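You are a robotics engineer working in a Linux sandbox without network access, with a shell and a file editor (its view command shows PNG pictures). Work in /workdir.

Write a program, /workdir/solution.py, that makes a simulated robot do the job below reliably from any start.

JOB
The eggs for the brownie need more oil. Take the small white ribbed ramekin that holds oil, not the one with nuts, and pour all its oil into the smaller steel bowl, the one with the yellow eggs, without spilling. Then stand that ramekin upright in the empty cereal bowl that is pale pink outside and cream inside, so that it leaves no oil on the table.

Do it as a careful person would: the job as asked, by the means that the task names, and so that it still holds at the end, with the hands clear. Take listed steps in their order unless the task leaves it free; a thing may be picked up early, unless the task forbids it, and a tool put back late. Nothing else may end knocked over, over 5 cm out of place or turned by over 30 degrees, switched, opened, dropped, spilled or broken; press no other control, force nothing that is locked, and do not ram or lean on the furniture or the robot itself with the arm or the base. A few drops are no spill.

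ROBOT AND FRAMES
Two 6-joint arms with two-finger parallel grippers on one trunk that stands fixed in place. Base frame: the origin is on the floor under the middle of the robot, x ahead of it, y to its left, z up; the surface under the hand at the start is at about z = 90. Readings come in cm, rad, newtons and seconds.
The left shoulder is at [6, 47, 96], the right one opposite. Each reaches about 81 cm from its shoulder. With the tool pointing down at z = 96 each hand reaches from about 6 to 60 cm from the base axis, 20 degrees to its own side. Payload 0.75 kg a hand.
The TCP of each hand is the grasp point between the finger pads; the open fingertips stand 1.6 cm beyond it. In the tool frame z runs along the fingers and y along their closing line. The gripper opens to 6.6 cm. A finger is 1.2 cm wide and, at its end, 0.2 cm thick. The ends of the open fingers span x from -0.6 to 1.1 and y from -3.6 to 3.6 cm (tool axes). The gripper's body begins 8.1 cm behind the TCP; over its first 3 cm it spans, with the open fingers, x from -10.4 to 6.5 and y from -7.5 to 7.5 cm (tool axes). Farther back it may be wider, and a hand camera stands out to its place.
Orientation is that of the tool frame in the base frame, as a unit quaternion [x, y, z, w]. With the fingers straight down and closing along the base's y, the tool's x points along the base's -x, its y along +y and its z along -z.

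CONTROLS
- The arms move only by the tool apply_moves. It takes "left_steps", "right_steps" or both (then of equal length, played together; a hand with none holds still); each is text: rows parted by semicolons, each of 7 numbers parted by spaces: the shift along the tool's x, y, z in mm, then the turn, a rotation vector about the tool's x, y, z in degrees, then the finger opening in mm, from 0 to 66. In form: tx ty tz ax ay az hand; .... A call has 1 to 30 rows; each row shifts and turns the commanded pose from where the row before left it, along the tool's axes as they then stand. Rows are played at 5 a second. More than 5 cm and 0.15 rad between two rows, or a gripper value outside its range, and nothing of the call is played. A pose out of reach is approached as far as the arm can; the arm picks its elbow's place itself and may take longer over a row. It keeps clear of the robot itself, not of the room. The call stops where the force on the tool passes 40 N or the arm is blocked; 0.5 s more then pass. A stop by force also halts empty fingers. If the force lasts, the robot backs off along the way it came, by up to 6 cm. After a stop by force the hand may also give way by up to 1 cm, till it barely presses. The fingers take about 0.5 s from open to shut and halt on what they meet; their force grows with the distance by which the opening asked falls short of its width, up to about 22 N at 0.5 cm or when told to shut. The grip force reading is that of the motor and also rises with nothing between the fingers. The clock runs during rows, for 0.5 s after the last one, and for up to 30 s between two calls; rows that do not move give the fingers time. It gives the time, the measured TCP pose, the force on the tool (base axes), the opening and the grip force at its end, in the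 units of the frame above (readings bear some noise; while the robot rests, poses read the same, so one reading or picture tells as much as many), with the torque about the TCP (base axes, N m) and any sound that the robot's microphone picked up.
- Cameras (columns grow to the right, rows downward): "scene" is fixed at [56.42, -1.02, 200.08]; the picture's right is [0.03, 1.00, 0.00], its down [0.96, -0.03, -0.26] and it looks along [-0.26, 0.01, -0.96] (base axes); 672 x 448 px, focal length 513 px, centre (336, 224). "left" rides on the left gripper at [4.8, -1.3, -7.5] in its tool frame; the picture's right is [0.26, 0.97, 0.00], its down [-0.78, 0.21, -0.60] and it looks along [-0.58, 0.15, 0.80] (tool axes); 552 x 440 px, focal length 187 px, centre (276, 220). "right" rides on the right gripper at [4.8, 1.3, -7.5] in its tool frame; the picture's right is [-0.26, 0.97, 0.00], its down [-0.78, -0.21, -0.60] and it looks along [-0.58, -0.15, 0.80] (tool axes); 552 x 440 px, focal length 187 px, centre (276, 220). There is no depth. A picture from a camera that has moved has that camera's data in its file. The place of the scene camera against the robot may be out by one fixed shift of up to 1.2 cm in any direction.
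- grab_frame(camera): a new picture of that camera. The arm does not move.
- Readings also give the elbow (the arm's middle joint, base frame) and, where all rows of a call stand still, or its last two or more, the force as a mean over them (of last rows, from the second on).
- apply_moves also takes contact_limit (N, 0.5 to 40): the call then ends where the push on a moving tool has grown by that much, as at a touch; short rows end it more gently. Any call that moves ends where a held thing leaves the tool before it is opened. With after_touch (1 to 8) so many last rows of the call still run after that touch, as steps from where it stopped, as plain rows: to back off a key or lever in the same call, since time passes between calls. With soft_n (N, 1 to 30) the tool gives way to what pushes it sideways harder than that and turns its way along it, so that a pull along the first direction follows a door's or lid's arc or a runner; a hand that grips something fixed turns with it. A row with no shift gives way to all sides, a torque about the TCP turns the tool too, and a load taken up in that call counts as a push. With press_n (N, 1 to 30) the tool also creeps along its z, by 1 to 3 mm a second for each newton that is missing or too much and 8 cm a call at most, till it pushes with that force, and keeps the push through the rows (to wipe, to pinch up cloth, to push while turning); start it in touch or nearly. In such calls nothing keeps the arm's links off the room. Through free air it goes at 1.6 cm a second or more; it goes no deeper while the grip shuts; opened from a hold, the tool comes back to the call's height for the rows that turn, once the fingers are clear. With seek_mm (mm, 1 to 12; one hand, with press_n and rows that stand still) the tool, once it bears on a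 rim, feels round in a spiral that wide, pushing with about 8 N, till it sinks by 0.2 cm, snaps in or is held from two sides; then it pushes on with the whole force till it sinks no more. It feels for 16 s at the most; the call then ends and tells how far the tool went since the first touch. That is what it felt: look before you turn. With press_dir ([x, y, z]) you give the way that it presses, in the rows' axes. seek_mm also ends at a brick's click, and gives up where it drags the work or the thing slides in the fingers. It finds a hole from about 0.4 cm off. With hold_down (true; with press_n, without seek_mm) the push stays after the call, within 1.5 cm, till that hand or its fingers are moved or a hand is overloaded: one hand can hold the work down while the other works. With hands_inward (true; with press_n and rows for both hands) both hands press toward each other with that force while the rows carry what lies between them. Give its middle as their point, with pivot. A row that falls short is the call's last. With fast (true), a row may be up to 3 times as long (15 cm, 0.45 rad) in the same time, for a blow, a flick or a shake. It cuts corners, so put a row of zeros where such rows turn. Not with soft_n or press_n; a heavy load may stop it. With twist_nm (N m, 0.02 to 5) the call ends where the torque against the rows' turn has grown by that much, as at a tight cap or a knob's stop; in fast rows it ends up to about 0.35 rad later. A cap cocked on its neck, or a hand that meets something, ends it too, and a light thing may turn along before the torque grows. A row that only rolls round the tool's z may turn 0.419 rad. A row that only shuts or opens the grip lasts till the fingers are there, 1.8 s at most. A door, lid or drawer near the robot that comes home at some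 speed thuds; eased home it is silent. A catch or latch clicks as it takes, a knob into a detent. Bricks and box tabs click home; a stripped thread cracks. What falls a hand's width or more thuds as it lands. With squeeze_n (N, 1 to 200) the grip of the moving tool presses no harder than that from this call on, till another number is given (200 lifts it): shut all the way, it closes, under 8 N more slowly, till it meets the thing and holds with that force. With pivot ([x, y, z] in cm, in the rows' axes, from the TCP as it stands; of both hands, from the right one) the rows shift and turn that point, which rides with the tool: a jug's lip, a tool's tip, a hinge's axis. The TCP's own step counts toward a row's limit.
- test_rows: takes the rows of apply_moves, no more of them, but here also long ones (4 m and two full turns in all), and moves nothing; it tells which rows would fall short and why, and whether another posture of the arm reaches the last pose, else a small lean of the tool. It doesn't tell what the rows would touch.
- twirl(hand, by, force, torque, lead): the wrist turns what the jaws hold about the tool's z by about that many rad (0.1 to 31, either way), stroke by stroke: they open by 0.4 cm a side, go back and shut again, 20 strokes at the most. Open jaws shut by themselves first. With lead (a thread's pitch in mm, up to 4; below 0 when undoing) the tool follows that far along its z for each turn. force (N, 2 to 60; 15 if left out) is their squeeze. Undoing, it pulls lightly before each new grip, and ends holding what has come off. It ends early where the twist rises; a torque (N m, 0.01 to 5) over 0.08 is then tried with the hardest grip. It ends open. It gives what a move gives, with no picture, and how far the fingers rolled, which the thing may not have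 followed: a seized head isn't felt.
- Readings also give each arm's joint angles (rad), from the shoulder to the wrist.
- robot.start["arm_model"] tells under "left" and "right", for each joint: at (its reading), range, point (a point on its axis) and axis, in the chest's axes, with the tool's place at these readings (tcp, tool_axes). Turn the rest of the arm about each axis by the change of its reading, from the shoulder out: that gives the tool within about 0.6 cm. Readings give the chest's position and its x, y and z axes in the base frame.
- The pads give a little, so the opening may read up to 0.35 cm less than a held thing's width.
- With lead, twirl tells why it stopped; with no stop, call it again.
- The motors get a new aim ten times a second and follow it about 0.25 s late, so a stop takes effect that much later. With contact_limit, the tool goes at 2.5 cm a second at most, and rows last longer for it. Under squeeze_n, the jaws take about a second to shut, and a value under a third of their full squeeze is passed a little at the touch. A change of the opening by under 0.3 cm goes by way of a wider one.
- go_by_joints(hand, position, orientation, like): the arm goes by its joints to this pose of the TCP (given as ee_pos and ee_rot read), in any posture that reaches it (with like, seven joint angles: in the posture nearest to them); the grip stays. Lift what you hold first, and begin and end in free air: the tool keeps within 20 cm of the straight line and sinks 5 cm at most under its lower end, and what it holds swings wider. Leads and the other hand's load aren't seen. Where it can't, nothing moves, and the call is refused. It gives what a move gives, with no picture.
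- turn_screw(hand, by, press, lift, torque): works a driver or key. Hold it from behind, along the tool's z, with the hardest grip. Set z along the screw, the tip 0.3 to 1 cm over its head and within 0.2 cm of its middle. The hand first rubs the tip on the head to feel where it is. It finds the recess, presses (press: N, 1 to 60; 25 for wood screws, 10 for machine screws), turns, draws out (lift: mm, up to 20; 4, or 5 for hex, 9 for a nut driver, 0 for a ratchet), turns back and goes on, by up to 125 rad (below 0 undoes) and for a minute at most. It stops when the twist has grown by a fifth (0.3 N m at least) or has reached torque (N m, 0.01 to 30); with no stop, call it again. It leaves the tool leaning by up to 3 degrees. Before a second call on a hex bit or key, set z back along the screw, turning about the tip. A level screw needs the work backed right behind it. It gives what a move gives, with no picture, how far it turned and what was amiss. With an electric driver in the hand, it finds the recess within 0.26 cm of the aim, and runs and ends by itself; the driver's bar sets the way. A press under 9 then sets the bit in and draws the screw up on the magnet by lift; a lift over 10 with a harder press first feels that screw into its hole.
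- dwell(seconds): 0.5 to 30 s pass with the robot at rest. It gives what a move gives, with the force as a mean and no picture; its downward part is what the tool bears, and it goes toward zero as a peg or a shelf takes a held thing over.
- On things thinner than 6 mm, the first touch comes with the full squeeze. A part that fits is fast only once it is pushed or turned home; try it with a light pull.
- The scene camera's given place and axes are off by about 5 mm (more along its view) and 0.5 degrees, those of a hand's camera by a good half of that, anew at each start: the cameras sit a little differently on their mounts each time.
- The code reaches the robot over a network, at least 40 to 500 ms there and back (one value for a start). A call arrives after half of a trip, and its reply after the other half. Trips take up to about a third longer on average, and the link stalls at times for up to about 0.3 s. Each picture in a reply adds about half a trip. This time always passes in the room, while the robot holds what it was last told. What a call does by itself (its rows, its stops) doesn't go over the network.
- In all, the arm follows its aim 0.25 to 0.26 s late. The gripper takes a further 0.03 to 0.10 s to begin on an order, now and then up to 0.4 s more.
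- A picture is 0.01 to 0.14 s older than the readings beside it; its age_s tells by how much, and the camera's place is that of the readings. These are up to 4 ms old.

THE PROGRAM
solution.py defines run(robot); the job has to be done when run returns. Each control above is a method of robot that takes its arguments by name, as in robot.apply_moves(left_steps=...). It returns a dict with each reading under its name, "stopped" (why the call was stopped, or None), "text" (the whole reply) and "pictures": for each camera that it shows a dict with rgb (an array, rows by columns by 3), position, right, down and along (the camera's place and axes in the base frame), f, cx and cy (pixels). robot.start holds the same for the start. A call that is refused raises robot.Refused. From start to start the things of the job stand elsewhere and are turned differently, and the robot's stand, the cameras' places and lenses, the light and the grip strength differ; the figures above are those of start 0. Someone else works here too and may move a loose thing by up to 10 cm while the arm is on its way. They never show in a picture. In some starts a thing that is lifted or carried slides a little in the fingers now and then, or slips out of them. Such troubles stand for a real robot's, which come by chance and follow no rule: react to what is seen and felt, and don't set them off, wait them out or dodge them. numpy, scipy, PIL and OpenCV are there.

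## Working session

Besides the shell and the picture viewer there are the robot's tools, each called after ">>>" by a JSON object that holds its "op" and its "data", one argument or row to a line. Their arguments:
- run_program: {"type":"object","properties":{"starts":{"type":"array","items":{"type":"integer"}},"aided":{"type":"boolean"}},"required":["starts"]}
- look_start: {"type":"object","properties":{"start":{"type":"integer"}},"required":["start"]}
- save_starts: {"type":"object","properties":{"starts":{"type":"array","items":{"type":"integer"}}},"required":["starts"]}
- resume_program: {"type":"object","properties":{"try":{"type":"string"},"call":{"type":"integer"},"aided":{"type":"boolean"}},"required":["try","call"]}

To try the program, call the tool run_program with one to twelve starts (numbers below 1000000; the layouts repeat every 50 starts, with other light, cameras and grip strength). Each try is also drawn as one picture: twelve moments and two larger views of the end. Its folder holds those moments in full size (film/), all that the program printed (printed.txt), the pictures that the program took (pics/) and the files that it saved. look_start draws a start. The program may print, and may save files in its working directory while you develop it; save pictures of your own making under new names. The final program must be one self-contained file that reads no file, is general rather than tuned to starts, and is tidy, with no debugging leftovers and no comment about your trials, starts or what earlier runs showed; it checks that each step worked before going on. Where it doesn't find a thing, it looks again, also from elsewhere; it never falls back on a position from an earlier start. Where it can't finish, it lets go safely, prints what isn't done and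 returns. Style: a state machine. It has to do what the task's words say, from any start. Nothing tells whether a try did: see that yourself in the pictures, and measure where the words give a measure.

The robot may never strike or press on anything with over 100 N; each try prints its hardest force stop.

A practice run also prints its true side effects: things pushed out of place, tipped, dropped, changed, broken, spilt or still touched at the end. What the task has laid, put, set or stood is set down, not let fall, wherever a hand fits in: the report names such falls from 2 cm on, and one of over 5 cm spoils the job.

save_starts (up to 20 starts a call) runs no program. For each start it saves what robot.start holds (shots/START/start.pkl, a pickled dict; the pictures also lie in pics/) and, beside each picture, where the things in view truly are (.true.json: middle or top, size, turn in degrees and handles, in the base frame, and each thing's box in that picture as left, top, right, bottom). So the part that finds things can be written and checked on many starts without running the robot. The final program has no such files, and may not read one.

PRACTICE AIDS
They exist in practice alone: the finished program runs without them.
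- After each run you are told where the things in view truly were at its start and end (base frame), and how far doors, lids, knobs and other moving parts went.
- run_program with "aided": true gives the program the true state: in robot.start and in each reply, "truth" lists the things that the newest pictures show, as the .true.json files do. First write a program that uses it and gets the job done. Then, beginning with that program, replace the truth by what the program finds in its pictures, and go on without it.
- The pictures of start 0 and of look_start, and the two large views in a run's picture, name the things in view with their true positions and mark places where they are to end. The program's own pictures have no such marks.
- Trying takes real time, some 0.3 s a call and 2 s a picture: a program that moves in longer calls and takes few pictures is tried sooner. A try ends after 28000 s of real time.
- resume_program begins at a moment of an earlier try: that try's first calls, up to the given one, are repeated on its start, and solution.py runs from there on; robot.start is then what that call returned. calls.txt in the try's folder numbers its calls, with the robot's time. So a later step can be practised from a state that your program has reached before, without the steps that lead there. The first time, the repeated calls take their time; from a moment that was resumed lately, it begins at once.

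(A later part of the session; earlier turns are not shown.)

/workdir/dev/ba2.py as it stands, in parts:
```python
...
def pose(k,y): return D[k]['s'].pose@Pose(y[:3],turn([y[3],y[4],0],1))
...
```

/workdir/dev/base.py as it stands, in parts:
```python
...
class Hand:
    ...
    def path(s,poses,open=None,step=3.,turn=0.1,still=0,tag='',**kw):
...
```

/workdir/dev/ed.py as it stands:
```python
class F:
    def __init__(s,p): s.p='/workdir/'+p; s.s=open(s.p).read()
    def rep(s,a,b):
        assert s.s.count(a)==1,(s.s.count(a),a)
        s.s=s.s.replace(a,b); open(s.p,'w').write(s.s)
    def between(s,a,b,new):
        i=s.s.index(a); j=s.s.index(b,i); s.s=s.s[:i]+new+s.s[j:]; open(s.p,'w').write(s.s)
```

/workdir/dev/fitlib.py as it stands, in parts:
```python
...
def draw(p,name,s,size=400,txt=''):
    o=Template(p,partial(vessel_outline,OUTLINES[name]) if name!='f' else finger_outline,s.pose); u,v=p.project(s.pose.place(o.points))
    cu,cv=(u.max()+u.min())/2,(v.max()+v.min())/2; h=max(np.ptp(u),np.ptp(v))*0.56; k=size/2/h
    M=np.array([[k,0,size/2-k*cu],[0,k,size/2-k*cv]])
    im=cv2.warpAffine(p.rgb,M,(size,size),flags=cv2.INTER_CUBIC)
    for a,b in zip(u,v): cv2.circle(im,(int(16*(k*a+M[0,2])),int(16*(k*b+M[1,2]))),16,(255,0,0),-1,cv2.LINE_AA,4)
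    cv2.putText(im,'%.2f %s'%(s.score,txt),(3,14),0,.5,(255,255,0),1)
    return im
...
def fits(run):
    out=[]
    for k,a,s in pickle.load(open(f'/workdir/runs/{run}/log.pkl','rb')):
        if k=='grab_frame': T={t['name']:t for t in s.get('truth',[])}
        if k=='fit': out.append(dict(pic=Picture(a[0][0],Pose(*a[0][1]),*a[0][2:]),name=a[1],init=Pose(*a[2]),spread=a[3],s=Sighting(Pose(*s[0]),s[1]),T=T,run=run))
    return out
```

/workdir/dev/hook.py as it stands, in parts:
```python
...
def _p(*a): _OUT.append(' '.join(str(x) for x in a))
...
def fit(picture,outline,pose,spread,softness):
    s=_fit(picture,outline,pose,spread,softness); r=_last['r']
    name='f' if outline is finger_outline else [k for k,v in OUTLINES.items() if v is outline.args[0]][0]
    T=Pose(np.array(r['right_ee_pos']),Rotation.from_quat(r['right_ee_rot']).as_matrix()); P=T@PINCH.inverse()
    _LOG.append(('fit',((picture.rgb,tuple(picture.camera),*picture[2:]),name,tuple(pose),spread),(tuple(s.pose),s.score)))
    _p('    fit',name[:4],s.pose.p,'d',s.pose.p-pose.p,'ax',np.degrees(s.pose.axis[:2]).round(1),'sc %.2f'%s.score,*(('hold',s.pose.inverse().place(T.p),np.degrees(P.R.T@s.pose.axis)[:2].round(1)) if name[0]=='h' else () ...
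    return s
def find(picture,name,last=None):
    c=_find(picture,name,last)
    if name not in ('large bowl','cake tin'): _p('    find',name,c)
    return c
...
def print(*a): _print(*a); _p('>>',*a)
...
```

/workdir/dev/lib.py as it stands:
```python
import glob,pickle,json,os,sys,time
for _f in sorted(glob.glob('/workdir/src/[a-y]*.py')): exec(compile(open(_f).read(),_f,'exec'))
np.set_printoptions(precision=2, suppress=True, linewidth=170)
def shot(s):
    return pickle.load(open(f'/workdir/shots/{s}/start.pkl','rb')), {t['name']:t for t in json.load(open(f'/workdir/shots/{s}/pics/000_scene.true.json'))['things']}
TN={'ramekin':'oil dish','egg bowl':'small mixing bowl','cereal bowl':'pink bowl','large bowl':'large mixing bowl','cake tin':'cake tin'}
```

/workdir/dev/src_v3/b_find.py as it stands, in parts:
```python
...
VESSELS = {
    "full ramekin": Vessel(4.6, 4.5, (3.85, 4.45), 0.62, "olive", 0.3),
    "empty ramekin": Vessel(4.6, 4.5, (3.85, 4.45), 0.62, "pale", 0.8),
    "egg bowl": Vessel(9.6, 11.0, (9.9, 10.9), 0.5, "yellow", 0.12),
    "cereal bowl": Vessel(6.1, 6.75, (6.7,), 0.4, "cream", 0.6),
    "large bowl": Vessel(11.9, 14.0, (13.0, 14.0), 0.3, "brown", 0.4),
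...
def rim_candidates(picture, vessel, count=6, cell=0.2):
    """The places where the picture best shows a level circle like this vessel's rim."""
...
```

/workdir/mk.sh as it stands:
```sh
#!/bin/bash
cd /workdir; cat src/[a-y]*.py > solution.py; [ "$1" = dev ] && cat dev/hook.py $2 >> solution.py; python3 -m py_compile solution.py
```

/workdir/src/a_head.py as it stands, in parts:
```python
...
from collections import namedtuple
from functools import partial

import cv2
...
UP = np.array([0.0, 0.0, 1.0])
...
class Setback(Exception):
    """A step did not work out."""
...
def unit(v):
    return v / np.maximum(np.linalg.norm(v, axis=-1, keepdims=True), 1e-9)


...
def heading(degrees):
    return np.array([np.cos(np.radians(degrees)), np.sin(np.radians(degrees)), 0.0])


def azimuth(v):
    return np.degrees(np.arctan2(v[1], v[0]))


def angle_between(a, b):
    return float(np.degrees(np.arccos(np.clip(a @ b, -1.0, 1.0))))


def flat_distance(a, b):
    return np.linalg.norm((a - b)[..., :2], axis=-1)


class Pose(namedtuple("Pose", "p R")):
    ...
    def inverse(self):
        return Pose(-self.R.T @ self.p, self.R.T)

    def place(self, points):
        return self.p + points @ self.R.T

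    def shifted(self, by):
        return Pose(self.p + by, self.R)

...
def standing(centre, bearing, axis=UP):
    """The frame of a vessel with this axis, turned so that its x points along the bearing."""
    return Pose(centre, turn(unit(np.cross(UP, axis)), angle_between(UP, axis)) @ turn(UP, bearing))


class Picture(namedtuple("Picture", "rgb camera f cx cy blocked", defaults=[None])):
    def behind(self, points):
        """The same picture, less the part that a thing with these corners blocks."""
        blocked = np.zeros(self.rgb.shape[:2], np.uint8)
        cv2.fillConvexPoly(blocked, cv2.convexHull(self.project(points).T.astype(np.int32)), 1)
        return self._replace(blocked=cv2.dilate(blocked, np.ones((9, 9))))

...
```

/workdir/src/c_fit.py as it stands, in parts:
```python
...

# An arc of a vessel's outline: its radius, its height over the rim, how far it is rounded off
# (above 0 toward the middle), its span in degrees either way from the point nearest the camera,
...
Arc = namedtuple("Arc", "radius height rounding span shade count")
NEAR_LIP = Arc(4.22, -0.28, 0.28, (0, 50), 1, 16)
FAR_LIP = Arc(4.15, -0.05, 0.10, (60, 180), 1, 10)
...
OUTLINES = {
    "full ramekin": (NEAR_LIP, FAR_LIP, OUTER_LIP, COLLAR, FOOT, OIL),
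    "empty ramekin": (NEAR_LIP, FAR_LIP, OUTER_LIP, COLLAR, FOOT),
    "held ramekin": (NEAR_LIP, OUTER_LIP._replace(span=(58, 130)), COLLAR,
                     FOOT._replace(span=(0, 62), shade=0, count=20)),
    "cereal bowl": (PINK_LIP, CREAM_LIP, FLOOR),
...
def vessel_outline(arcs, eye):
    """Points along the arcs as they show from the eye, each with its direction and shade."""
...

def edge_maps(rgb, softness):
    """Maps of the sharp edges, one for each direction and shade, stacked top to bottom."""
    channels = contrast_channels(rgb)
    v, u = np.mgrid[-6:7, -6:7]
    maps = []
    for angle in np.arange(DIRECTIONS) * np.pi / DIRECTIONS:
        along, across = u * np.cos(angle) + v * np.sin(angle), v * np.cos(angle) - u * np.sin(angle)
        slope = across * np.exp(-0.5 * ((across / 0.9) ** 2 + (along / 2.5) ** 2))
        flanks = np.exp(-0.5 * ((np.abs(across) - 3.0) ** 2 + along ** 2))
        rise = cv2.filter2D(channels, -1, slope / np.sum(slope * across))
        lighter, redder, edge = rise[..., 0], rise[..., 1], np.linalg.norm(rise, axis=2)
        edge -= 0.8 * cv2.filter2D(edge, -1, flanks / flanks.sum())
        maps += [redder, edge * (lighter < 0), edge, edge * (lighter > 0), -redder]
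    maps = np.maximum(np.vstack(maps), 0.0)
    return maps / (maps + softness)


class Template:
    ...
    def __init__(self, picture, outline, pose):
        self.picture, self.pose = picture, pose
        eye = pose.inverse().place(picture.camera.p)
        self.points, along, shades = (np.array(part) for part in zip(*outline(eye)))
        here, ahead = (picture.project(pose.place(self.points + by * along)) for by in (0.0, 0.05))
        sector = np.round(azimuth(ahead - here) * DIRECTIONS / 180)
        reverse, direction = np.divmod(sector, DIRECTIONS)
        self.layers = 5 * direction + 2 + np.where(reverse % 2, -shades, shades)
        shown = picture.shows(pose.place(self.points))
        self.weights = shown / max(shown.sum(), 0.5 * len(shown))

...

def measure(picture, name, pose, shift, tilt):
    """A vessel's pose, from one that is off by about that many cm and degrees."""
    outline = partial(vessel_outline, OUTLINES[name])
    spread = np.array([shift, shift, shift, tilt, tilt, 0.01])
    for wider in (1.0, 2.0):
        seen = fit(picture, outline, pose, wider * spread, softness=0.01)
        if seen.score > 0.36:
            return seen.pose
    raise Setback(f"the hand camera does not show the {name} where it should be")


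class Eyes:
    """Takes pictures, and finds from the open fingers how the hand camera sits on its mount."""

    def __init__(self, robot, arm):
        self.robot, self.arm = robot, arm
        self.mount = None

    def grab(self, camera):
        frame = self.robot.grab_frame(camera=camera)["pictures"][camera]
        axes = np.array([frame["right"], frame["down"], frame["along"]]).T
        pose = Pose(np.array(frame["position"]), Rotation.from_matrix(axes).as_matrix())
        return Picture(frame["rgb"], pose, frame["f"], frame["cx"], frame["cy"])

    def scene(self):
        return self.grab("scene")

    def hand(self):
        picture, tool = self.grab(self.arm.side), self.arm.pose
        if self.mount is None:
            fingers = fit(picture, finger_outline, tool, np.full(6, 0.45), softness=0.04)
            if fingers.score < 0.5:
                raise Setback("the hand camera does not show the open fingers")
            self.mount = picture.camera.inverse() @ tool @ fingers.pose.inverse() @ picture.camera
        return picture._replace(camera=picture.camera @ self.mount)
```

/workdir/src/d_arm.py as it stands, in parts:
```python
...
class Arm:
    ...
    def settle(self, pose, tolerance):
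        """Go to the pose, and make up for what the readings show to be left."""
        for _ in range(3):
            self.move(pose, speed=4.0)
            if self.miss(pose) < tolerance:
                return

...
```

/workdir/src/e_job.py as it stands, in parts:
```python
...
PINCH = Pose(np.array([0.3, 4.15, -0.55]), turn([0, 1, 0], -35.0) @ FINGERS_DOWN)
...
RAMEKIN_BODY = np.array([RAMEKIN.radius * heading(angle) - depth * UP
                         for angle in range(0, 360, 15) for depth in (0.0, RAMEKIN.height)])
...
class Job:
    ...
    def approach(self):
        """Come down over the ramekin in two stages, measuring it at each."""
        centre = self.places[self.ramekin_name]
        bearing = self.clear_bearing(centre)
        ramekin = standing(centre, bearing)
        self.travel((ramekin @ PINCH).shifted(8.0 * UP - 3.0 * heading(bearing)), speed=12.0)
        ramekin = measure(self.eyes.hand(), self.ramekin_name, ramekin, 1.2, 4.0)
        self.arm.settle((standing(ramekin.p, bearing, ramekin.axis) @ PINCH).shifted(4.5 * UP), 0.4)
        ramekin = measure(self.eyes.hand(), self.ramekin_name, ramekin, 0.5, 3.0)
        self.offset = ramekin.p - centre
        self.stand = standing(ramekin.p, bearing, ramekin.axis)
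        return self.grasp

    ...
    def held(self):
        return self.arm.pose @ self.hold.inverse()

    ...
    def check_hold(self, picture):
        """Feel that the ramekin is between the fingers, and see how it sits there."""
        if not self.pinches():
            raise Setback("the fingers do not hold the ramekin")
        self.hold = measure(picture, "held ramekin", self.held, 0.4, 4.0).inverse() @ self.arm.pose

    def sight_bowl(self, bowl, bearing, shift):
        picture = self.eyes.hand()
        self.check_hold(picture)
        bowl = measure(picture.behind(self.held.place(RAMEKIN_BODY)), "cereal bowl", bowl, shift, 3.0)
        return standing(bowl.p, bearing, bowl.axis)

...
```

View /workdir/dev/g.png

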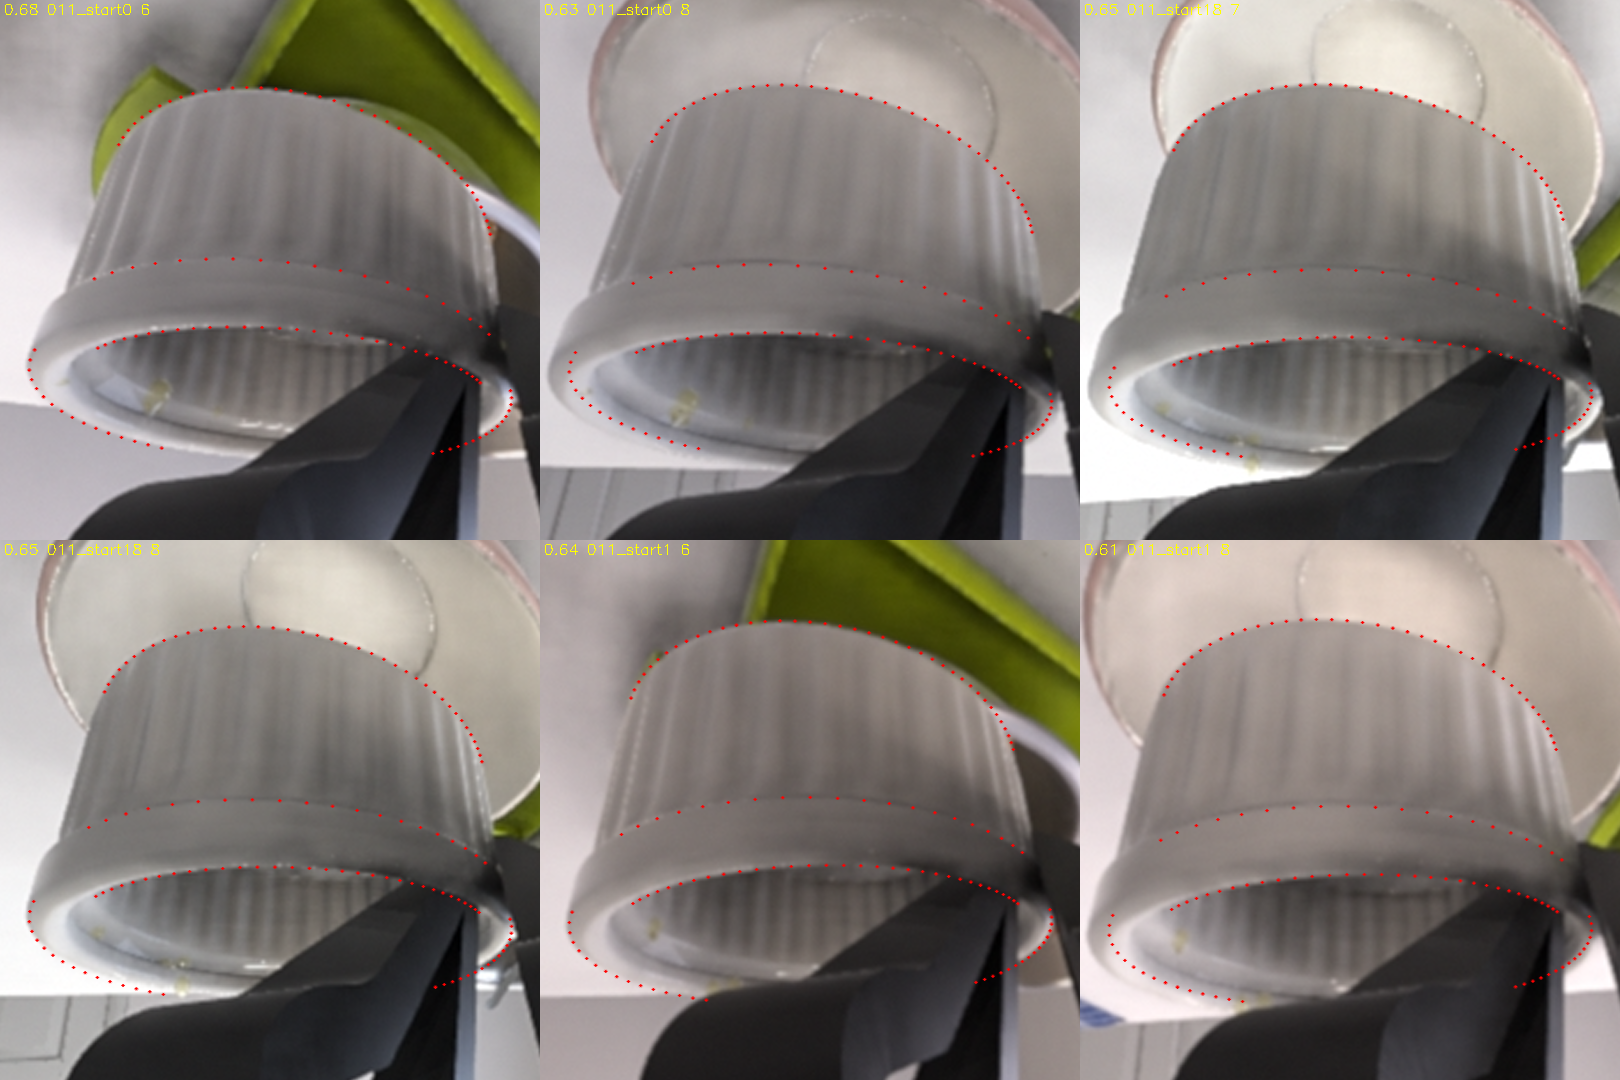

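```bash
cd /workdir/dev; nproc; cat > t_hold.py <<'E'
from fitlib import *
from multiprocessing import Pool
cv2.setNumThreads(1)
runs=['011_start0','011_start1','011_start6','011_start18','010_start3']
def load(run):
    out=[]
    for k,a,s in pickle.load(open(f'/workdir/runs/{run}/log.pkl','rb')):
        if k in('apply_moves','dwell'): T=Pose(np.array(s['right_ee_pos']),Rotation.from_quat(s['right_ee_rot']).as_matrix())
        if k=='fit' and a[1]=='held ramekin': out.append((Picture(a[0][0],Pose(*a[0][1]),*a[0][2:5]),Pose(*a[2]),a[3],T))
    return out[1:]
D={r:load(r) for r in runs}
def mk(arcs,walls):
    def o(eye):
        yield from vessel_outline(arcs,eye)
        for r,top,bot,n in walls:
            for sgn in (-1,1):
                a=azimuth(eye)+sgn*np.degrees(np.arccos(r/np.hypot(*eye[:2])))
                for h in np.linspace(top,bot,n): yield r*heading(a)+h*UP,UP,0
    return o
H=OUTLINES['held ramekin']
V={'base':(H,[],0.01),'soft':(H,[],0.03),
 'walls':(H,[(4.33,-1.4,-4.2,10),(4.47,-0.3,-0.75,6)],0.01),
 'walls soft':(H,[(4.33,-1.4,-4.2,10),(4.47,-0.3,-0.75,6)],0.03),
 'body':(H,[(4.33,-1.4,-4.2,14)],0.01),
 'body soft':(H,[(4.33,-1.4,-4.2,14)],0.025),
 'collar':(H,[(4.47,-0.3,-0.75,8)],0.01),
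 'top':(H+(Arc(4.22,0,0,(58,130),0,10),),[],0.01),
 'far':(H+(FAR_LIP._replace(span=(60,130)),),[],0.01),
}
def job(a):
    v,r,i=a; p,init,sp,T=D[r][i]; arcs,w,soft=V[v]
    s=fit(p,mk(arcs,w),init,sp,soft); P=T@PINCH.inverse()
    return np.r_[s.pose.inverse().place(T.p),np.degrees(P.R.T@s.pose.axis)[:2],s.score]
with Pool(os.cpu_count()) as pool:
    for v in V:
        R=[np.array(pool.map(job,[(v,r,i) for i in range(len(D[r]))])) for r in runs]
        dev=np.vstack([x-np.median(x,0) for x in R])
        print('%-10s'%v,'mean',np.vstack(R).mean(0),'sd',dev.std(0),'max',abs(dev).max(0),flush=True)
E
time python3 t_hold.py
```

```text
2
base       mean [-0.08  4.16 -0.35 -0.52 -1.91  0.65] sd [0.11 0.06 0.11 0.75 0.76 0.03] max [0.33 0.18 0.32 1.87 1.82 0.07]
soft       mean [-0.06  4.15 -0.36 -0.63 -1.79  0.5 ] sd [0.08 0.06 0.08 0.74 0.73 0.03] max [0.23 0.2  0.19 2.04 1.72 0.08]
walls      mean [ 0.02  4.11 -0.44 -1.23 -1.64  0.66] sd [0.04 0.03 0.05 0.48 0.56 0.03] max [0.14 0.09 0.13 1.88 1.42 0.08]
walls soft mean [ 0.01  4.11 -0.44 -1.21 -1.58  0.51] sd [0.05 0.05 0.06 0.6  0.58 0.03] max [0.13 0.17 0.22 1.91 1.49 0.09]
body       mean [-0.01  4.13 -0.42 -0.97 -1.76  0.66] sd [0.09 0.05 0.07 0.7  0.76 0.03] max [0.34 0.13 0.23 2.66 2.37 0.07]
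body soft  mean [-0.01  4.12 -0.42 -1.01 -1.72  0.53] sd [0.08 0.05 0.06 0.64 0.74 0.03] max [0.34 0.13 0.23 2.71 2.49 0.1 ]
collar     mean [-0.    4.12 -0.43 -1.17 -1.68  0.66] sd [0.05 0.05 0.08 0.66 0.6  0.04] max [0.16 0.19 0.29 1.94 1.56 0.09]
top        mean [-0.13  4.19 -0.3  -0.15 -2.07  0.64] sd [0.13 0.08 0.13 1.04 0.89 0.03] max [0.23 0.16 0.28 2.39 2.2  0.07]
far        mean [-0.06  4.14 -0.37 -0.68 -1.85  0.62] sd [0.08 0.05 0.08 0.76 0.69 0.03] max [0.32 0.2  0.28 3.12 1.86 0.06]
real	3m42.606s
user	5m40.225s
sys	0m54.678s
```

```bash
cd /workdir && python3 - <<'E'
import sys; sys.path.insert(0,'dev')
from ed import F
f=F('src/c_fit.py')
f.between('# An arc of a vessel','NEAR_LIP =','''# The shade of an edge tells how its inner side differs from its outer side.
LESS_RED, LIGHTER, ANY, DARKER = -2, -1, 0, 1
SHADES, DIRECTIONS = 5, 12


class Arc(namedtuple("Arc", "radius height rounding span shade count")):
    """A level edge of a vessel. Its span counts in degrees either way from the point nearest the
    eye; a rounded edge shows that much toward the middle."""

    def points(self, eye):
        half = np.linspace(*self.span, 2 * self.count + 1)[1::2]
        for angle in azimuth(eye) + np.r_[-half, half]:
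            point, along = self.radius * heading(angle) + self.height * UP, heading(angle + 90)
            yield point + self.rounding * unit(np.cross(eye - point, along)), along, self.shade


class Wall(namedtuple("Wall", "radius top bottom count")):
    """The two upright edges that a round wall shows to the eye."""

    def points(self, eye):
        aside = np.degrees(np.arccos(min(self.radius / np.hypot(*eye[:2]), 1.0)))
        for angle in (azimuth(eye) - aside, azimuth(eye) + aside):
            for height in np.linspace(self.top, self.bottom, self.count):
                yield self.radius * heading(angle) + height * UP, UP, ANY


class FingerEdge(namedtuple("FingerEdge", "begin end")):
    """A straight edge of the open finger on the tool's +y side, and its twin on the other."""

    def points(self, eye):
        ends = np.array(self)
        for begin, end in (ends, ends[::-1] * [1, -1, 1]):
            for point in np.linspace(begin, end, 12)[1:-1]:
                yield point, unit(end - begin), DARKER


''')
f.between('NEAR_LIP =','def edge_maps','''NEAR_LIP = Arc(4.22, -0.28, 0.28, (0, 50), DARKER, 16)
FAR_LIP = Arc(4.15, -0.05, 0.10, (60, 180), DARKER, 10)
OUTER_LIP = Arc(4.28, -0.17, -0.17, (62, 180), ANY, 16)
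COLLAR = Arc(4.41, -0.91, 0.0, (0, 45), ANY, 10)
FOOT = Arc(4.32, -4.56, 0.0, (0, 55), LIGHTER, 14)
OIL = Arc(4.01, -3.23, 0.0, (100, 180), DARKER, 12)
RAMEKIN_WALLS = (Wall(4.47, -0.3, -0.75, 6), Wall(4.33, -1.4, -4.2, 10))
PINK_LIP = Arc(6.55, -0.06, 0.0, (0, 70), LESS_RED, 28)
CREAM_LIP = Arc(6.55, -0.15, -0.15, (70, 150), ANY, 12)
FLOOR = Arc(3.07, -5.32, 0.0, (0, 180), ANY, 14)
OUTLINES = {
    "full ramekin": (NEAR_LIP, FAR_LIP, OUTER_LIP, COLLAR, FOOT, OIL),
    "empty ramekin": (NEAR_LIP, FAR_LIP, OUTER_LIP, COLLAR, FOOT),
    "held ramekin": (NEAR_LIP, OUTER_LIP._replace(span=(58, 130)), COLLAR, *RAMEKIN_WALLS,
                     FOOT._replace(span=(0, 62), shade=ANY, count=20)),
    "cereal bowl": (PINK_LIP, CREAM_LIP, FLOOR),
    "fingers": (FingerEdge((1.51, 4.91, -1.64), (0.91, 3.30, 1.60)),
                FingerEdge((0.91, 3.30, 1.60), (-0.11, 3.30, 1.60)),
                FingerEdge((-0.11, 3.30, 1.60), (-2.38, 3.93, -4.73)),
                FingerEdge((1.17, 3.96, -4.45), (1.86, 4.04, -5.18)),
                FingerEdge((1.88, 4.13, -5.52), (1.03, 4.10, -5.54)),
                FingerEdge((-1.86, 4.08, -6.02), (-1.86, 4.08, -6.47))),
}
Sighting = namedtuple("Sighting", "pose score")


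''')
f.rep('''        self.points, along, shades = (np.array(part) for part in zip(*outline(eye)))
''','''        marks = [mark for edge in outline for mark in edge.points(eye)]
        self.points, along, shades = (np.array(column) for column in zip(*marks))
''')
f.rep('self.layers = 5 * direction + 2 +','self.layers = SHADES * direction + SHADES // 2 +')
f.rep('''    outline = partial(vessel_outline, OUTLINES[name])
''','')
f.rep('seen = fit(picture, outline, pose, wider','seen = fit(picture, OUTLINES[name], pose, wider')
f.rep('fit(picture, finger_outline, tool','fit(picture, OUTLINES["fingers"], tool')
F('src/a_head.py').rep('from functools import partial\n','')
F('dev/hook.py').rep("name='f' if outline is finger_outline else [k for k,v in OUTLINES.items() if v is outline.args[0]][0]","name=[k for k,v in OUTLINES.items() if v is outline][0]")
F('dev/fitlib.py').rep("partial(vessel_outline,OUTLINES[name]) if name!='f' else finger_outline","OUTLINES['fingers' if name=='f' else name]")
E
./mk.sh dev; cd dev; cat > t_false.py <<'E'
from fitlib import *
from multiprocessing import Pool
cv2.setNumThreads(1)
F=[f for r in sys.argv[1].split(',') for f in fits(r) if f['name'][:4] in('full','empt')]
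def job(i):
    f=F[i]; p=f['pic']; o=OUTLINES[f['name']]; s=f['s']
    w=fit(p,o+RAMEKIN_WALLS,f['init'],f['spread'],0.01)
    false=[fit(p,o,s.pose.shifted(8*heading(a)),np.array([1.2]*3+[4,4,.01])*2,0.01) for a in (0,90,180,270)]
    return ' '.join(map(str,(f['run'],f['name'][:4],'%.2f'%s.score,'walls %.2f'%w.score,w.pose.p-s.pose.p,'%.1f'%angle_between(w.pose.axis,s.pose.axis),[(round(x.score,2),round(float(np.linalg.norm(x.pose.p-s.pose.p)),1),round(angle_between(x.pose.axis,UP))) for x in false])))
with Pool(2) as pool: print('\n'.join(pool.map(job,range(len(F)))))
E
python3 t_false.py 011_start0,011_start1,011_start6,011_start18,011_start7,010_start5
```

```text
011_start0 full 0.60 walls 0.59 [-0.02 -0.02  0.04] 0.3 [(0.45, 12.7, 6), (0.45, 9.4, 18), (0.44, 0.8, 6), (0.36, 1.1, 9)]
011_start0 full 0.62 walls 0.59 [-0.02 -0.01  0.03] 0.1 [(0.41, 13.6, 22), (0.44, 9.6, 12), (0.46, 1.1, 6), (0.32, 9.1, 4)]
011_start0 empt 0.61 walls 0.61 [-0.02 -0.01  0.02] 0.2 [(0.61, 0.0, 6), (0.48, 12.9, 20), (0.4, 1.3, 8), (0.61, 0.0, 6)]
011_start1 full 0.56 walls 0.55 [ 0.01  0.06 -0.03] 0.5 [(0.44, 14.1, 8), (0.56, 0.0, 2), (0.46, 0.9, 3), (0.55, 0.0, 2)]
011_start1 full 0.61 walls 0.57 [ 0.01 -0.02  0.  ] 0.1 [(0.48, 16.9, 12), (0.42, 9.0, 13), (0.62, 0.0, 2), (0.37, 3.8, 27)]
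011_start1 empt 0.63 walls 0.63 [ 0.1  -0.   -0.06] 0.9 [(0.51, 14.7, 16), (0.51, 10.9, 28), (0.39, 1.0, 1), (0.63, 0.0, 6)]
011_start6 full 0.54 walls 0.53 [-0.08 -0.04  0.12] 0.1 [(0.51, 5.4, 12), (0.54, 0.0, 2), (0.41, 2.7, 4), (0.41, 2.7, 6)]
011_start6 full 0.44 walls 0.48 [-0.05  0.    0.05] 0.1 [(0.42, 7.7, 18), (0.48, 10.9, 13), (0.36, 4.1, 11), (0.3, 3.1, 12)]
011_start6 empt 0.60 walls 0.60 [ 0.05 -0.02 -0.04] 0.5 [(0.51, 1.7, 10), (0.45, 11.5, 29), (0.38, 2.6, 13), (0.46, 1.6, 8)]
011_start18 full 0.57 walls 0.58 [-0.12 -0.07  0.13] 0.6 [(0.42, 14.0, 9), (0.44, 7.5, 21), (0.57, 0.0, 6), (0.57, 0.0, 6)]
011_start18 full 0.62 walls 0.61 [-0.02 -0.01  0.03] 0.1 [(0.42, 14.7, 16), (0.46, 9.8, 6), (0.4, 0.8, 2), (0.6, 0.1, 6)]
011_start18 empt 0.71 walls 0.68 [-0.01 -0.    0.01] 0.1 [(0.49, 4.1, 21), (0.51, 13.2, 34), (0.36, 1.3, 12), (0.7, 0.2, 10)]
011_start7 full 0.64 walls 0.64 [-0.03 -0.03  0.05] 0.3 [(0.4, 10.5, 11), (0.47, 11.1, 20), (0.63, 0.0, 2), (0.62, 0.1, 1)]
011_start7 full 0.64 walls 0.62 [-0.04 -0.01  0.05] 0.1 [(0.44, 14.6, 20), (0.44, 11.3, 11), (0.39, 1.9, 7), (0.34, 6.3, 23)]
010_start5 full 0.57 walls 0.59 [-0.01 -0.01  0.02] 0.2 [(0.54, 5.5, 18), (0.62, 0.0, 4), (0.46, 2.0, 7), (0.42, 2.5, 6)]
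010_start5 full 0.54 walls 0.57 [-0.03 -0.01  0.04] 0.1 [(0.52, 14.3, 16), (0.44, 12.0, 23), (0.39, 1.2, 5), (0.39, 1.5, 1)]
010_start5 empt 0.54 walls 0.55 [ 0.02  0.05 -0.02] 0.3 [(0.46, 4.9, 11), (0.34, 3.0, 19), (0.33, 8.9, 8), (0.54, 0.0, 4)]
```

```bash
cd /workdir && python3 - <<'E'
import sys; sys.path.insert(0,'dev')
from ed import F
f=F('src/c_fit.py')
f.rep('(NEAR_LIP, FAR_LIP, OUTER_LIP, COLLAR, FOOT, OIL)','(NEAR_LIP, FAR_LIP, OUTER_LIP, COLLAR, *RAMEKIN_WALLS, FOOT, OIL)')
f.rep('(NEAR_LIP, FAR_LIP, OUTER_LIP, COLLAR, FOOT),','(NEAR_LIP, FAR_LIP, OUTER_LIP, COLLAR, *RAMEKIN_WALLS, FOOT),')
f.between('def measure(','class Eyes','''def measure(picture, name, pose, shift, tilt, least_score=0.36):
    """A vessel's pose, from one that is off by about that many cm and degrees."""
    spread = np.array([shift, shift, shift, tilt, tilt, 0.01])
    for wider in (1.0, 2.0):
        seen, score = fit(picture, OUTLINES[name], pose, wider * spread, softness=0.01)
        if (score > least_score and np.linalg.norm(seen.p - pose.p) < 4 * shift
                and angle_between(seen.axis, pose.axis) < 4 * tilt):
            return seen
    raise Setback(f"the hand camera does not show the {name} where it should be")


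''')
f=F('src/e_job.py')
f.between('        ramekin = measure(self.eyes.hand(), self.ramekin_name, ramekin, 1.2','        return self.grasp','''        ramekin = self.sight_ramekin(ramekin, bearing, 1.2)
        self.arm.settle((ramekin @ PINCH).shifted(4.5 * UP), 0.5)
        self.stand = self.sight_ramekin(ramekin, bearing, 0.5)
        self.offset = self.stand.p - centre
''')
f.rep('''    def sight_bowl(''','''    def sight_ramekin(self, ramekin, bearing, shift):
        last_seen = self.places[self.ramekin_name]
        centre = find(self.eyes.scene(), self.ramekin_name, last_seen)
        if centre is None or flat_distance(centre, last_seen) > 0.7:
            raise Setback("the ramekin no longer shows where it stood")
        ramekin = measure(self.eyes.hand(), self.ramekin_name, ramekin, shift, 3.5)
        return standing(ramekin.p, bearing, ramekin.axis)

    def sight_bowl(''')
f.rep('''        bowl = measure(picture.behind(self.held.place(RAMEKIN_BODY)), "cereal bowl", bowl, shift, 3.0)''','''        picture = picture.behind(self.held.place(RAMEKIN_BODY))
        bowl = measure(picture, "cereal bowl", bowl, shift, 3.5, least_score=0.47)''')
f.rep('self.held, 0.4, 4.0)','self.held, 0.5, 6.0)')
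F('dev/hook.py').rep("_p('    find',name,c)","_p('    find',name,c,[(round(k,2),round(float(flat_distance(x,last)),1)) for x,k in rim_candidates(picture,VESSELS[name],3)] if last is not None else '')")
E
./mk.sh dev
cat > sm.sh <<'E'
#!/bin/bash
for d in /workdir/runs/$1_start*; do r=$(basename $d); echo "--- $r"; /workdir/tr.sh $r | grep '>>\|!!' | cut -c1-150; /workdir/tr.sh $r | grep 'find' | tr '\n' ';' | sed 's/ find//g'; echo; /workdir/tr.sh $r | grep -o '^ [a-z]* \|sc 0\.[0-9]*' | grep -B1 sc | grep -v '^--' | tr -d '\n' | sed 's/ sc 0//g'; echo; /workdir/tr.sh $r | grep 'held' | sed -n '2p;$p' | sed 's/.*hold/hold/' | tr '\n' ';'; echo;  /workdir/tr.sh $r | sed -n '/== set_down/,$p' | grep 'pic' | tr '\n' ';'; echo; done
E
chmod +x sm.sh
```

```text
(no output)
```

>>> {"op": "run_program", "data": {
  "starts": [7,12,2,15],
  "aided": true
}}

```text
start 7: the program ran to its end; ended at 124 s after 51 calls; force stops 0; side effects: none; picture: runs/012_start7/film.png
truly, at the start (base frame, cm): oil dish middle [30.4, 9.0, 92.3], turned 92.0 degrees; small mixing bowl middle [48.2, 3.9, 95.0], turned 90.0 degrees; pink bowl top [48.1, -18.1, 90.7], turned -89.0 degrees; lid middle [34.0, 75.0, 102.0], turned 75.0 degrees; hazelnut dish middle [42.0, 64.5, 92.3], turned 90.0 degrees; cereal bowl middle [48.1, -18.1, 93.1], turned -89.0 degrees; small hanging ring middle [40.3, 10.1, 96.5], turned to 90.0 degrees (shut 8.0, open 100.0); fork middle [57.3, 34.4, 98.0], turned -111.0 degrees; cocoa tin middle [34.0, 75.0, 96.3], turned 75.0 degrees; large mixing bowl middle [52.2, 28.4, 96.1], turned 90.0 degrees; fork middle [51.7, 2.1, 95.6], turned 170.0 degrees; cake tin middle [41.5, -38.5, 93.7], turned 90.0 degrees; lid middle [35.0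, 87.0, 106.7], turned 90.0 degrees
truly, at the end (base frame, cm): oil dish middle [47.7, -17.8, 94.0], turned 62.0 degrees; small mixing bowl middle [48.2, 3.9, 95.0], turned 90.0 degrees; pink bowl top [47.9, -17.8, 90.7], turned -89.0 degrees; silicone spatula middle [41.5, -54.5, 90.6], turned -178.0 degrees; cake tin middle [41.5, -38.5, 93.7], turned 90.0 degrees; lid middle [34.0, 75.0, 102.0], turned 75.0 degrees; whisk middle [42.5, -64.0, 92.7], turned 168.0 degrees; hazelnut dish middle [42.0, 64.5, 92.3], turned 90.0 degrees; fork middle [57.3, 34.3, 98.0], turned -110.0 degrees; cocoa tin middle [34.0, 75.0, 96.3], turned 75.0 degrees; large mixing bowl middle [52.2, 28.4, 96.1], turned 90.0 degrees; wooden spoon middle [59.5, -59.5, 90.8], turned 93.0 degrees; lid middle [35.0, 87.0, 106.7], turned 90.0 degrees; cereal bowl middle [47.9, -17.8, 93.1], turned -89.0 degrees; small hanging ring middle [40.3, 10.1, 96.5], turned to 90.0 degrees (shut 8.0, open 100.0)
truly, parts that move: small hanging ring turns from 8 (shut) to 100 (open) degrees: 90 at the start, 90 to 90 on the way, 90 at the end; large hanging ring turns from 8 (shut) to 100 (open) degrees: 33 at the start, 33 to 34.7 on the way, 34.7 at the end

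start 12: the program ran to its end; ended at 185 s after 70 calls; force stops 0; side effects: none; picture: runs/012_start12/film.png
truly, at the start (base frame, cm): oil dish middle [32.2, 6.0, 92.3], turned 90.0 degrees; small mixing bowl middle [48.2, 13.9, 95.0], turned 90.0 degrees; pink bowl top [42.7, -8.4, 90.7], turned -16.0 degrees; silicone spatula middle [41.5, -44.5, 90.6], turned -178.0 degrees; whisk middle [42.5, -54.0, 92.7], turned 168.0 degrees; large mixing bowl middle [52.2, 38.4, 96.1], turned 90.0 degrees; cake tin middle [41.5, -28.5, 93.7], turned 90.0 degrees; fork middle [57.3, 44.4, 98.0], turned -111.0 degrees; small hanging ring middle [40.3, 20.1, 96.5], turned to 90.0 degrees (shut 8.0, open 100.0); hazelnut dish middle [42.0, 74.5, 92.3], turned 90.0 degrees; wooden spoon middle [59.5, -49.5, 90.8], turned 93.0 degrees; serving tray middle [51.9, 27.2, 91.5], turned 90.0 degrees; lid middle [34.0, 85.0, 102.0], turned 75.0 degrees; large hanging ring middle [63.2, 28.3, 99.2], turned to 33.0 degrees (shut 8.0, open 100.0); cocoa tin middle [34.0, 85.0, 96.3], turned 75.0 degrees; split ring middle [64.5, 27.9, 97.3], turned to 0.0 degrees (shut -70.0, open 70.0)
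truly, at the end (base frame, cm): oil dish middle [32.2, 6.0, 92.3], turned 90.0 degrees; small mixing bowl middle [48.2, 13.9, 95.0], turned 90.0 degrees; pink bowl top [42.7, -8.4, 90.7], turned -16.0 degrees; silicone spatula middle [41.5, -44.5, 90.6], turned -178.0 degrees; large mixing bowl middle [52.2, 38.4, 96.1], turned 90.0 degrees; whisk middle [42.5, -54.0, 92.7], turned 168.0 degrees; fork middle [57.3, 44.4, 98.0], turned -111.0 degrees; cake tin middle [41.5, -28.5, 93.7], turned 90.0 degrees; small hanging ring middle [40.3, 20.1, 96.5], turned to 90.0 degrees (shut 8.0, open 100.0); hazelnut dish middle [42.0, 74.5, 92.3], turned 90.0 degrees; serving tray middle [51.9, 27.2, 91.5], turned 90.0 degrees; wooden spoon middle [59.5, -49.5, 90.8], turned 93.0 degrees; lid middle [34.0, 85.0, 102.0], turned 75.0 degrees; large hanging ring middle [63.2, 28.3, 99.2], turned to 33.0 degrees (shut 8.0, open 100.0); cocoa tin middle [34.0, 85.0, 96.3], turned 75.0 degrees; split ring middle [64.5, 27.9, 97.3], turned to 0.0 degrees (shut -70.0, open 70.0)
truly, parts that move: small hanging ring turns from 8 (shut) to 100 (open) degrees: 90 at the start, 90 to 90 on the way, 90 at the end; large hanging ring turns from 8 (shut) to 100 (open) degrees: 33 at the start, 33 to 33 on the way, 33 at the end; split ring turns from -70 (shut) to 70 (open) degrees: 0 at the start, 0 to 0 on the way, 0 at the end
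approach: the ramekin no longer shows where it stood
approach: the ramekin no longer shows where it stood
approach: the ramekin no longer shows where it stood
approach: the ramekin no longer shows where it stood
approach: the ramekin no longer shows where it stood
approach: the ramekin no longer shows where it stood
approach: the ramekin no longer shows where it stood
approach: the ramekin no longer shows where it stood
approach: the ramekin no longer shows where it stood
approach: the ramekin no longer shows where it stood
Not done: the oil has not all been poured into the egg bowl.
Not done: the ramekin was not seen standing upright in the cereal bowl.

start 2: the program ran to its end; ended at 121 s after 52 calls; force stops 0; side effects: none; picture: runs/012_start2/film.png
truly, at the start (base frame, cm): oil dish middle [30.3, 1.4, 92.3], turned -180.0 degrees; small mixing bowl middle [48.2, 3.9, 95.0], turned 90.0 degrees; pink bowl top [54.9, -16.0, 90.7], turned 2.0 degrees; lid middle [34.0, 75.0, 102.0], turned 75.0 degrees; hazelnut dish middle [42.0, 64.5, 92.3], turned 90.0 degrees; cocoa tin middle [34.0, 75.0, 96.3], turned 75.0 degrees; fork middle [57.3, 34.4, 98.0], turned -111.0 degrees; large mixing bowl middle [52.2, 28.4, 96.1], turned 90.0 degrees; cake tin middle [41.5, -38.5, 93.7], turned 90.0 degrees; cereal bowl middle [54.9, -16.0, 93.1], turned 2.0 degrees; fork middle [51.7, 2.1, 95.6], turned 170.0 degrees; lid middle [35.0, 87.0, 106.7], turned 90.0 degrees; sugar jar middle [35.0, 87.0, 98.2], turned 90.0 degrees; serving tray middle [51.9, 17.2, 91.5], turned 90.0 degrees
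truly, at the end (base frame, cm): oil dish middle [54.9, -16.2, 94.1], turned 156.0 degrees; small mixing bowl middle [48.2, 3.9, 95.0], turned 90.0 degrees; pink bowl top [55.0, -16.2, 90.7], turned 4.0 degrees; cake tin middle [41.5, -38.5, 93.7], turned 90.0 degrees; silicone spatula middle [41.5, -54.5, 90.6], turned -178.0 degrees; lid middle [34.0, 75.0, 102.0], turned 75.0 degrees; hazelnut dish middle [42.0, 64.5, 92.3], turned 90.0 degrees; cocoa tin middle [34.0, 75.0, 96.3], turned 75.0 degrees; fork middle [57.3, 34.3, 98.0], turned -110.0 degrees; whisk middle [42.5, -64.0, 92.7], turned 168.0 degrees; large mixing bowl middle [52.2, 28.4, 96.1], turned 90.0 degrees; lid middle [35.0, 87.0, 106.7], turned 90.0 degrees; wooden spoon middle [59.5, -59.5, 90.8], turned 93.0 degrees; sugar jar middle [35.0, 87.0, 98.2], turned 90.0 degrees; serving tray middle [51.9, 17.2, 91.5], turned 90.0 degrees
truly, parts that move: large hanging ring turns from 8 (shut) to 100 (open) degrees: 33 at the start, 33 to 34.6 on the way, 34.6 at the end; small hanging ring turns from 8 (shut) to 100 (open) degrees: 90 at the start, 90 to 90 on the way, 90 at the end

start 15: the program ran to its end; ended at 173 s after 70 calls; force stops 0; side effects: none; picture: runs/012_start15/film.png
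truly, at the start (base frame, cm): oil dish middle [35.9, 6.9, 92.3], turned 175.0 degrees; small mixing bowl middle [53.2, 8.9, 95.0], turned 90.0 degrees; pink bowl top [43.7, -13.9, 90.7], turned 175.0 degrees; silicone spatula middle [46.5, -49.5, 90.6], turned -178.0 degrees; cake tin middle [46.5, -33.5, 93.7], turned 90.0 degrees; whisk middle [47.5, -59.0, 92.7], turned 168.0 degrees; large mixing bowl middle [57.2, 33.4, 96.1], turned 90.0 degrees; lid middle [39.0, 80.0, 102.0], turned 75.0 degrees; hazelnut dish middle [47.0, 69.5, 92.3], turned 90.0 degrees; fork middle [62.3, 39.4, 98.0], turned -111.0 degrees; cocoa tin middle [39.0, 80.0, 96.3], turned 75.0 degrees; small hanging ring middle [45.3, 15.1, 96.5], turned to 90.0 degrees (shut 8.0, open 100.0); cereal bowl middle [43.7, -13.9, 93.1], turned 175.0 degrees; wooden spoon middle [64.5, -54.5, 90.8], turned 93.0 degrees; serving tray middle [56.9, 22.2, 91.5], turned 90.0 degrees
truly, at the end (base frame, cm): oil dish middle [35.9, 6.9, 92.3], turned 175.0 degrees; small mixing bowl middle [53.2, 8.9, 95.0], turned 90.0 degrees; pink bowl top [43.7, -13.9, 90.7], turned 175.0 degrees; silicone spatula middle [46.5, -49.5, 90.6], turned -178.0 degrees; cake tin middle [46.5, -33.5, 93.7], turned 90.0 degrees; whisk middle [47.5, -59.0, 92.7], turned 168.0 degrees; large mixing bowl middle [57.2, 33.4, 96.1], turned 90.0 degrees; lid middle [39.0, 80.0, 102.0], turned 75.0 degrees; hazelnut dish middle [47.0, 69.5, 92.3], turned 90.0 degrees; fork middle [62.3, 39.4, 98.0], turned -111.0 degrees; cocoa tin middle [39.0, 80.0, 96.3], turned 75.0 degrees; small hanging ring middle [45.3, 15.1, 96.5], turned to 90.0 degrees (shut 8.0, open 100.0); cereal bowl middle [43.7, -13.9, 93.1], turned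 175.0 degrees; wooden spoon middle [64.5, -54.5, 90.8], turned 93.0 degrees; serving tray middle [56.9, 22.2, 91.5], turned 90.0 degrees
truly, parts that move: small hanging ring turns from 8 (shut) to 100 (open) degrees: 90 at the start, 90 to 90 on the way, 90 at the end
approach: the ramekin no longer shows where it stood
approach: the ramekin no longer shows where it stood
approach: the ramekin no longer shows where it stood
approach: the ramekin no longer shows where it stood
approach: the ramekin no longer shows where it stood
approach: the ramekin no longer shows where it stood
approach: the ramekin no longer shows where it stood
approach: the ramekin no longer shows where it stood
approach: the ramekin no longer shows where it stood
approach: the ramekin no longer shows where it stood
Not done: the oil has not all been poured into the egg bowl.
Not done: the ramekin was not seen standing upright in the cereal bowl.
```

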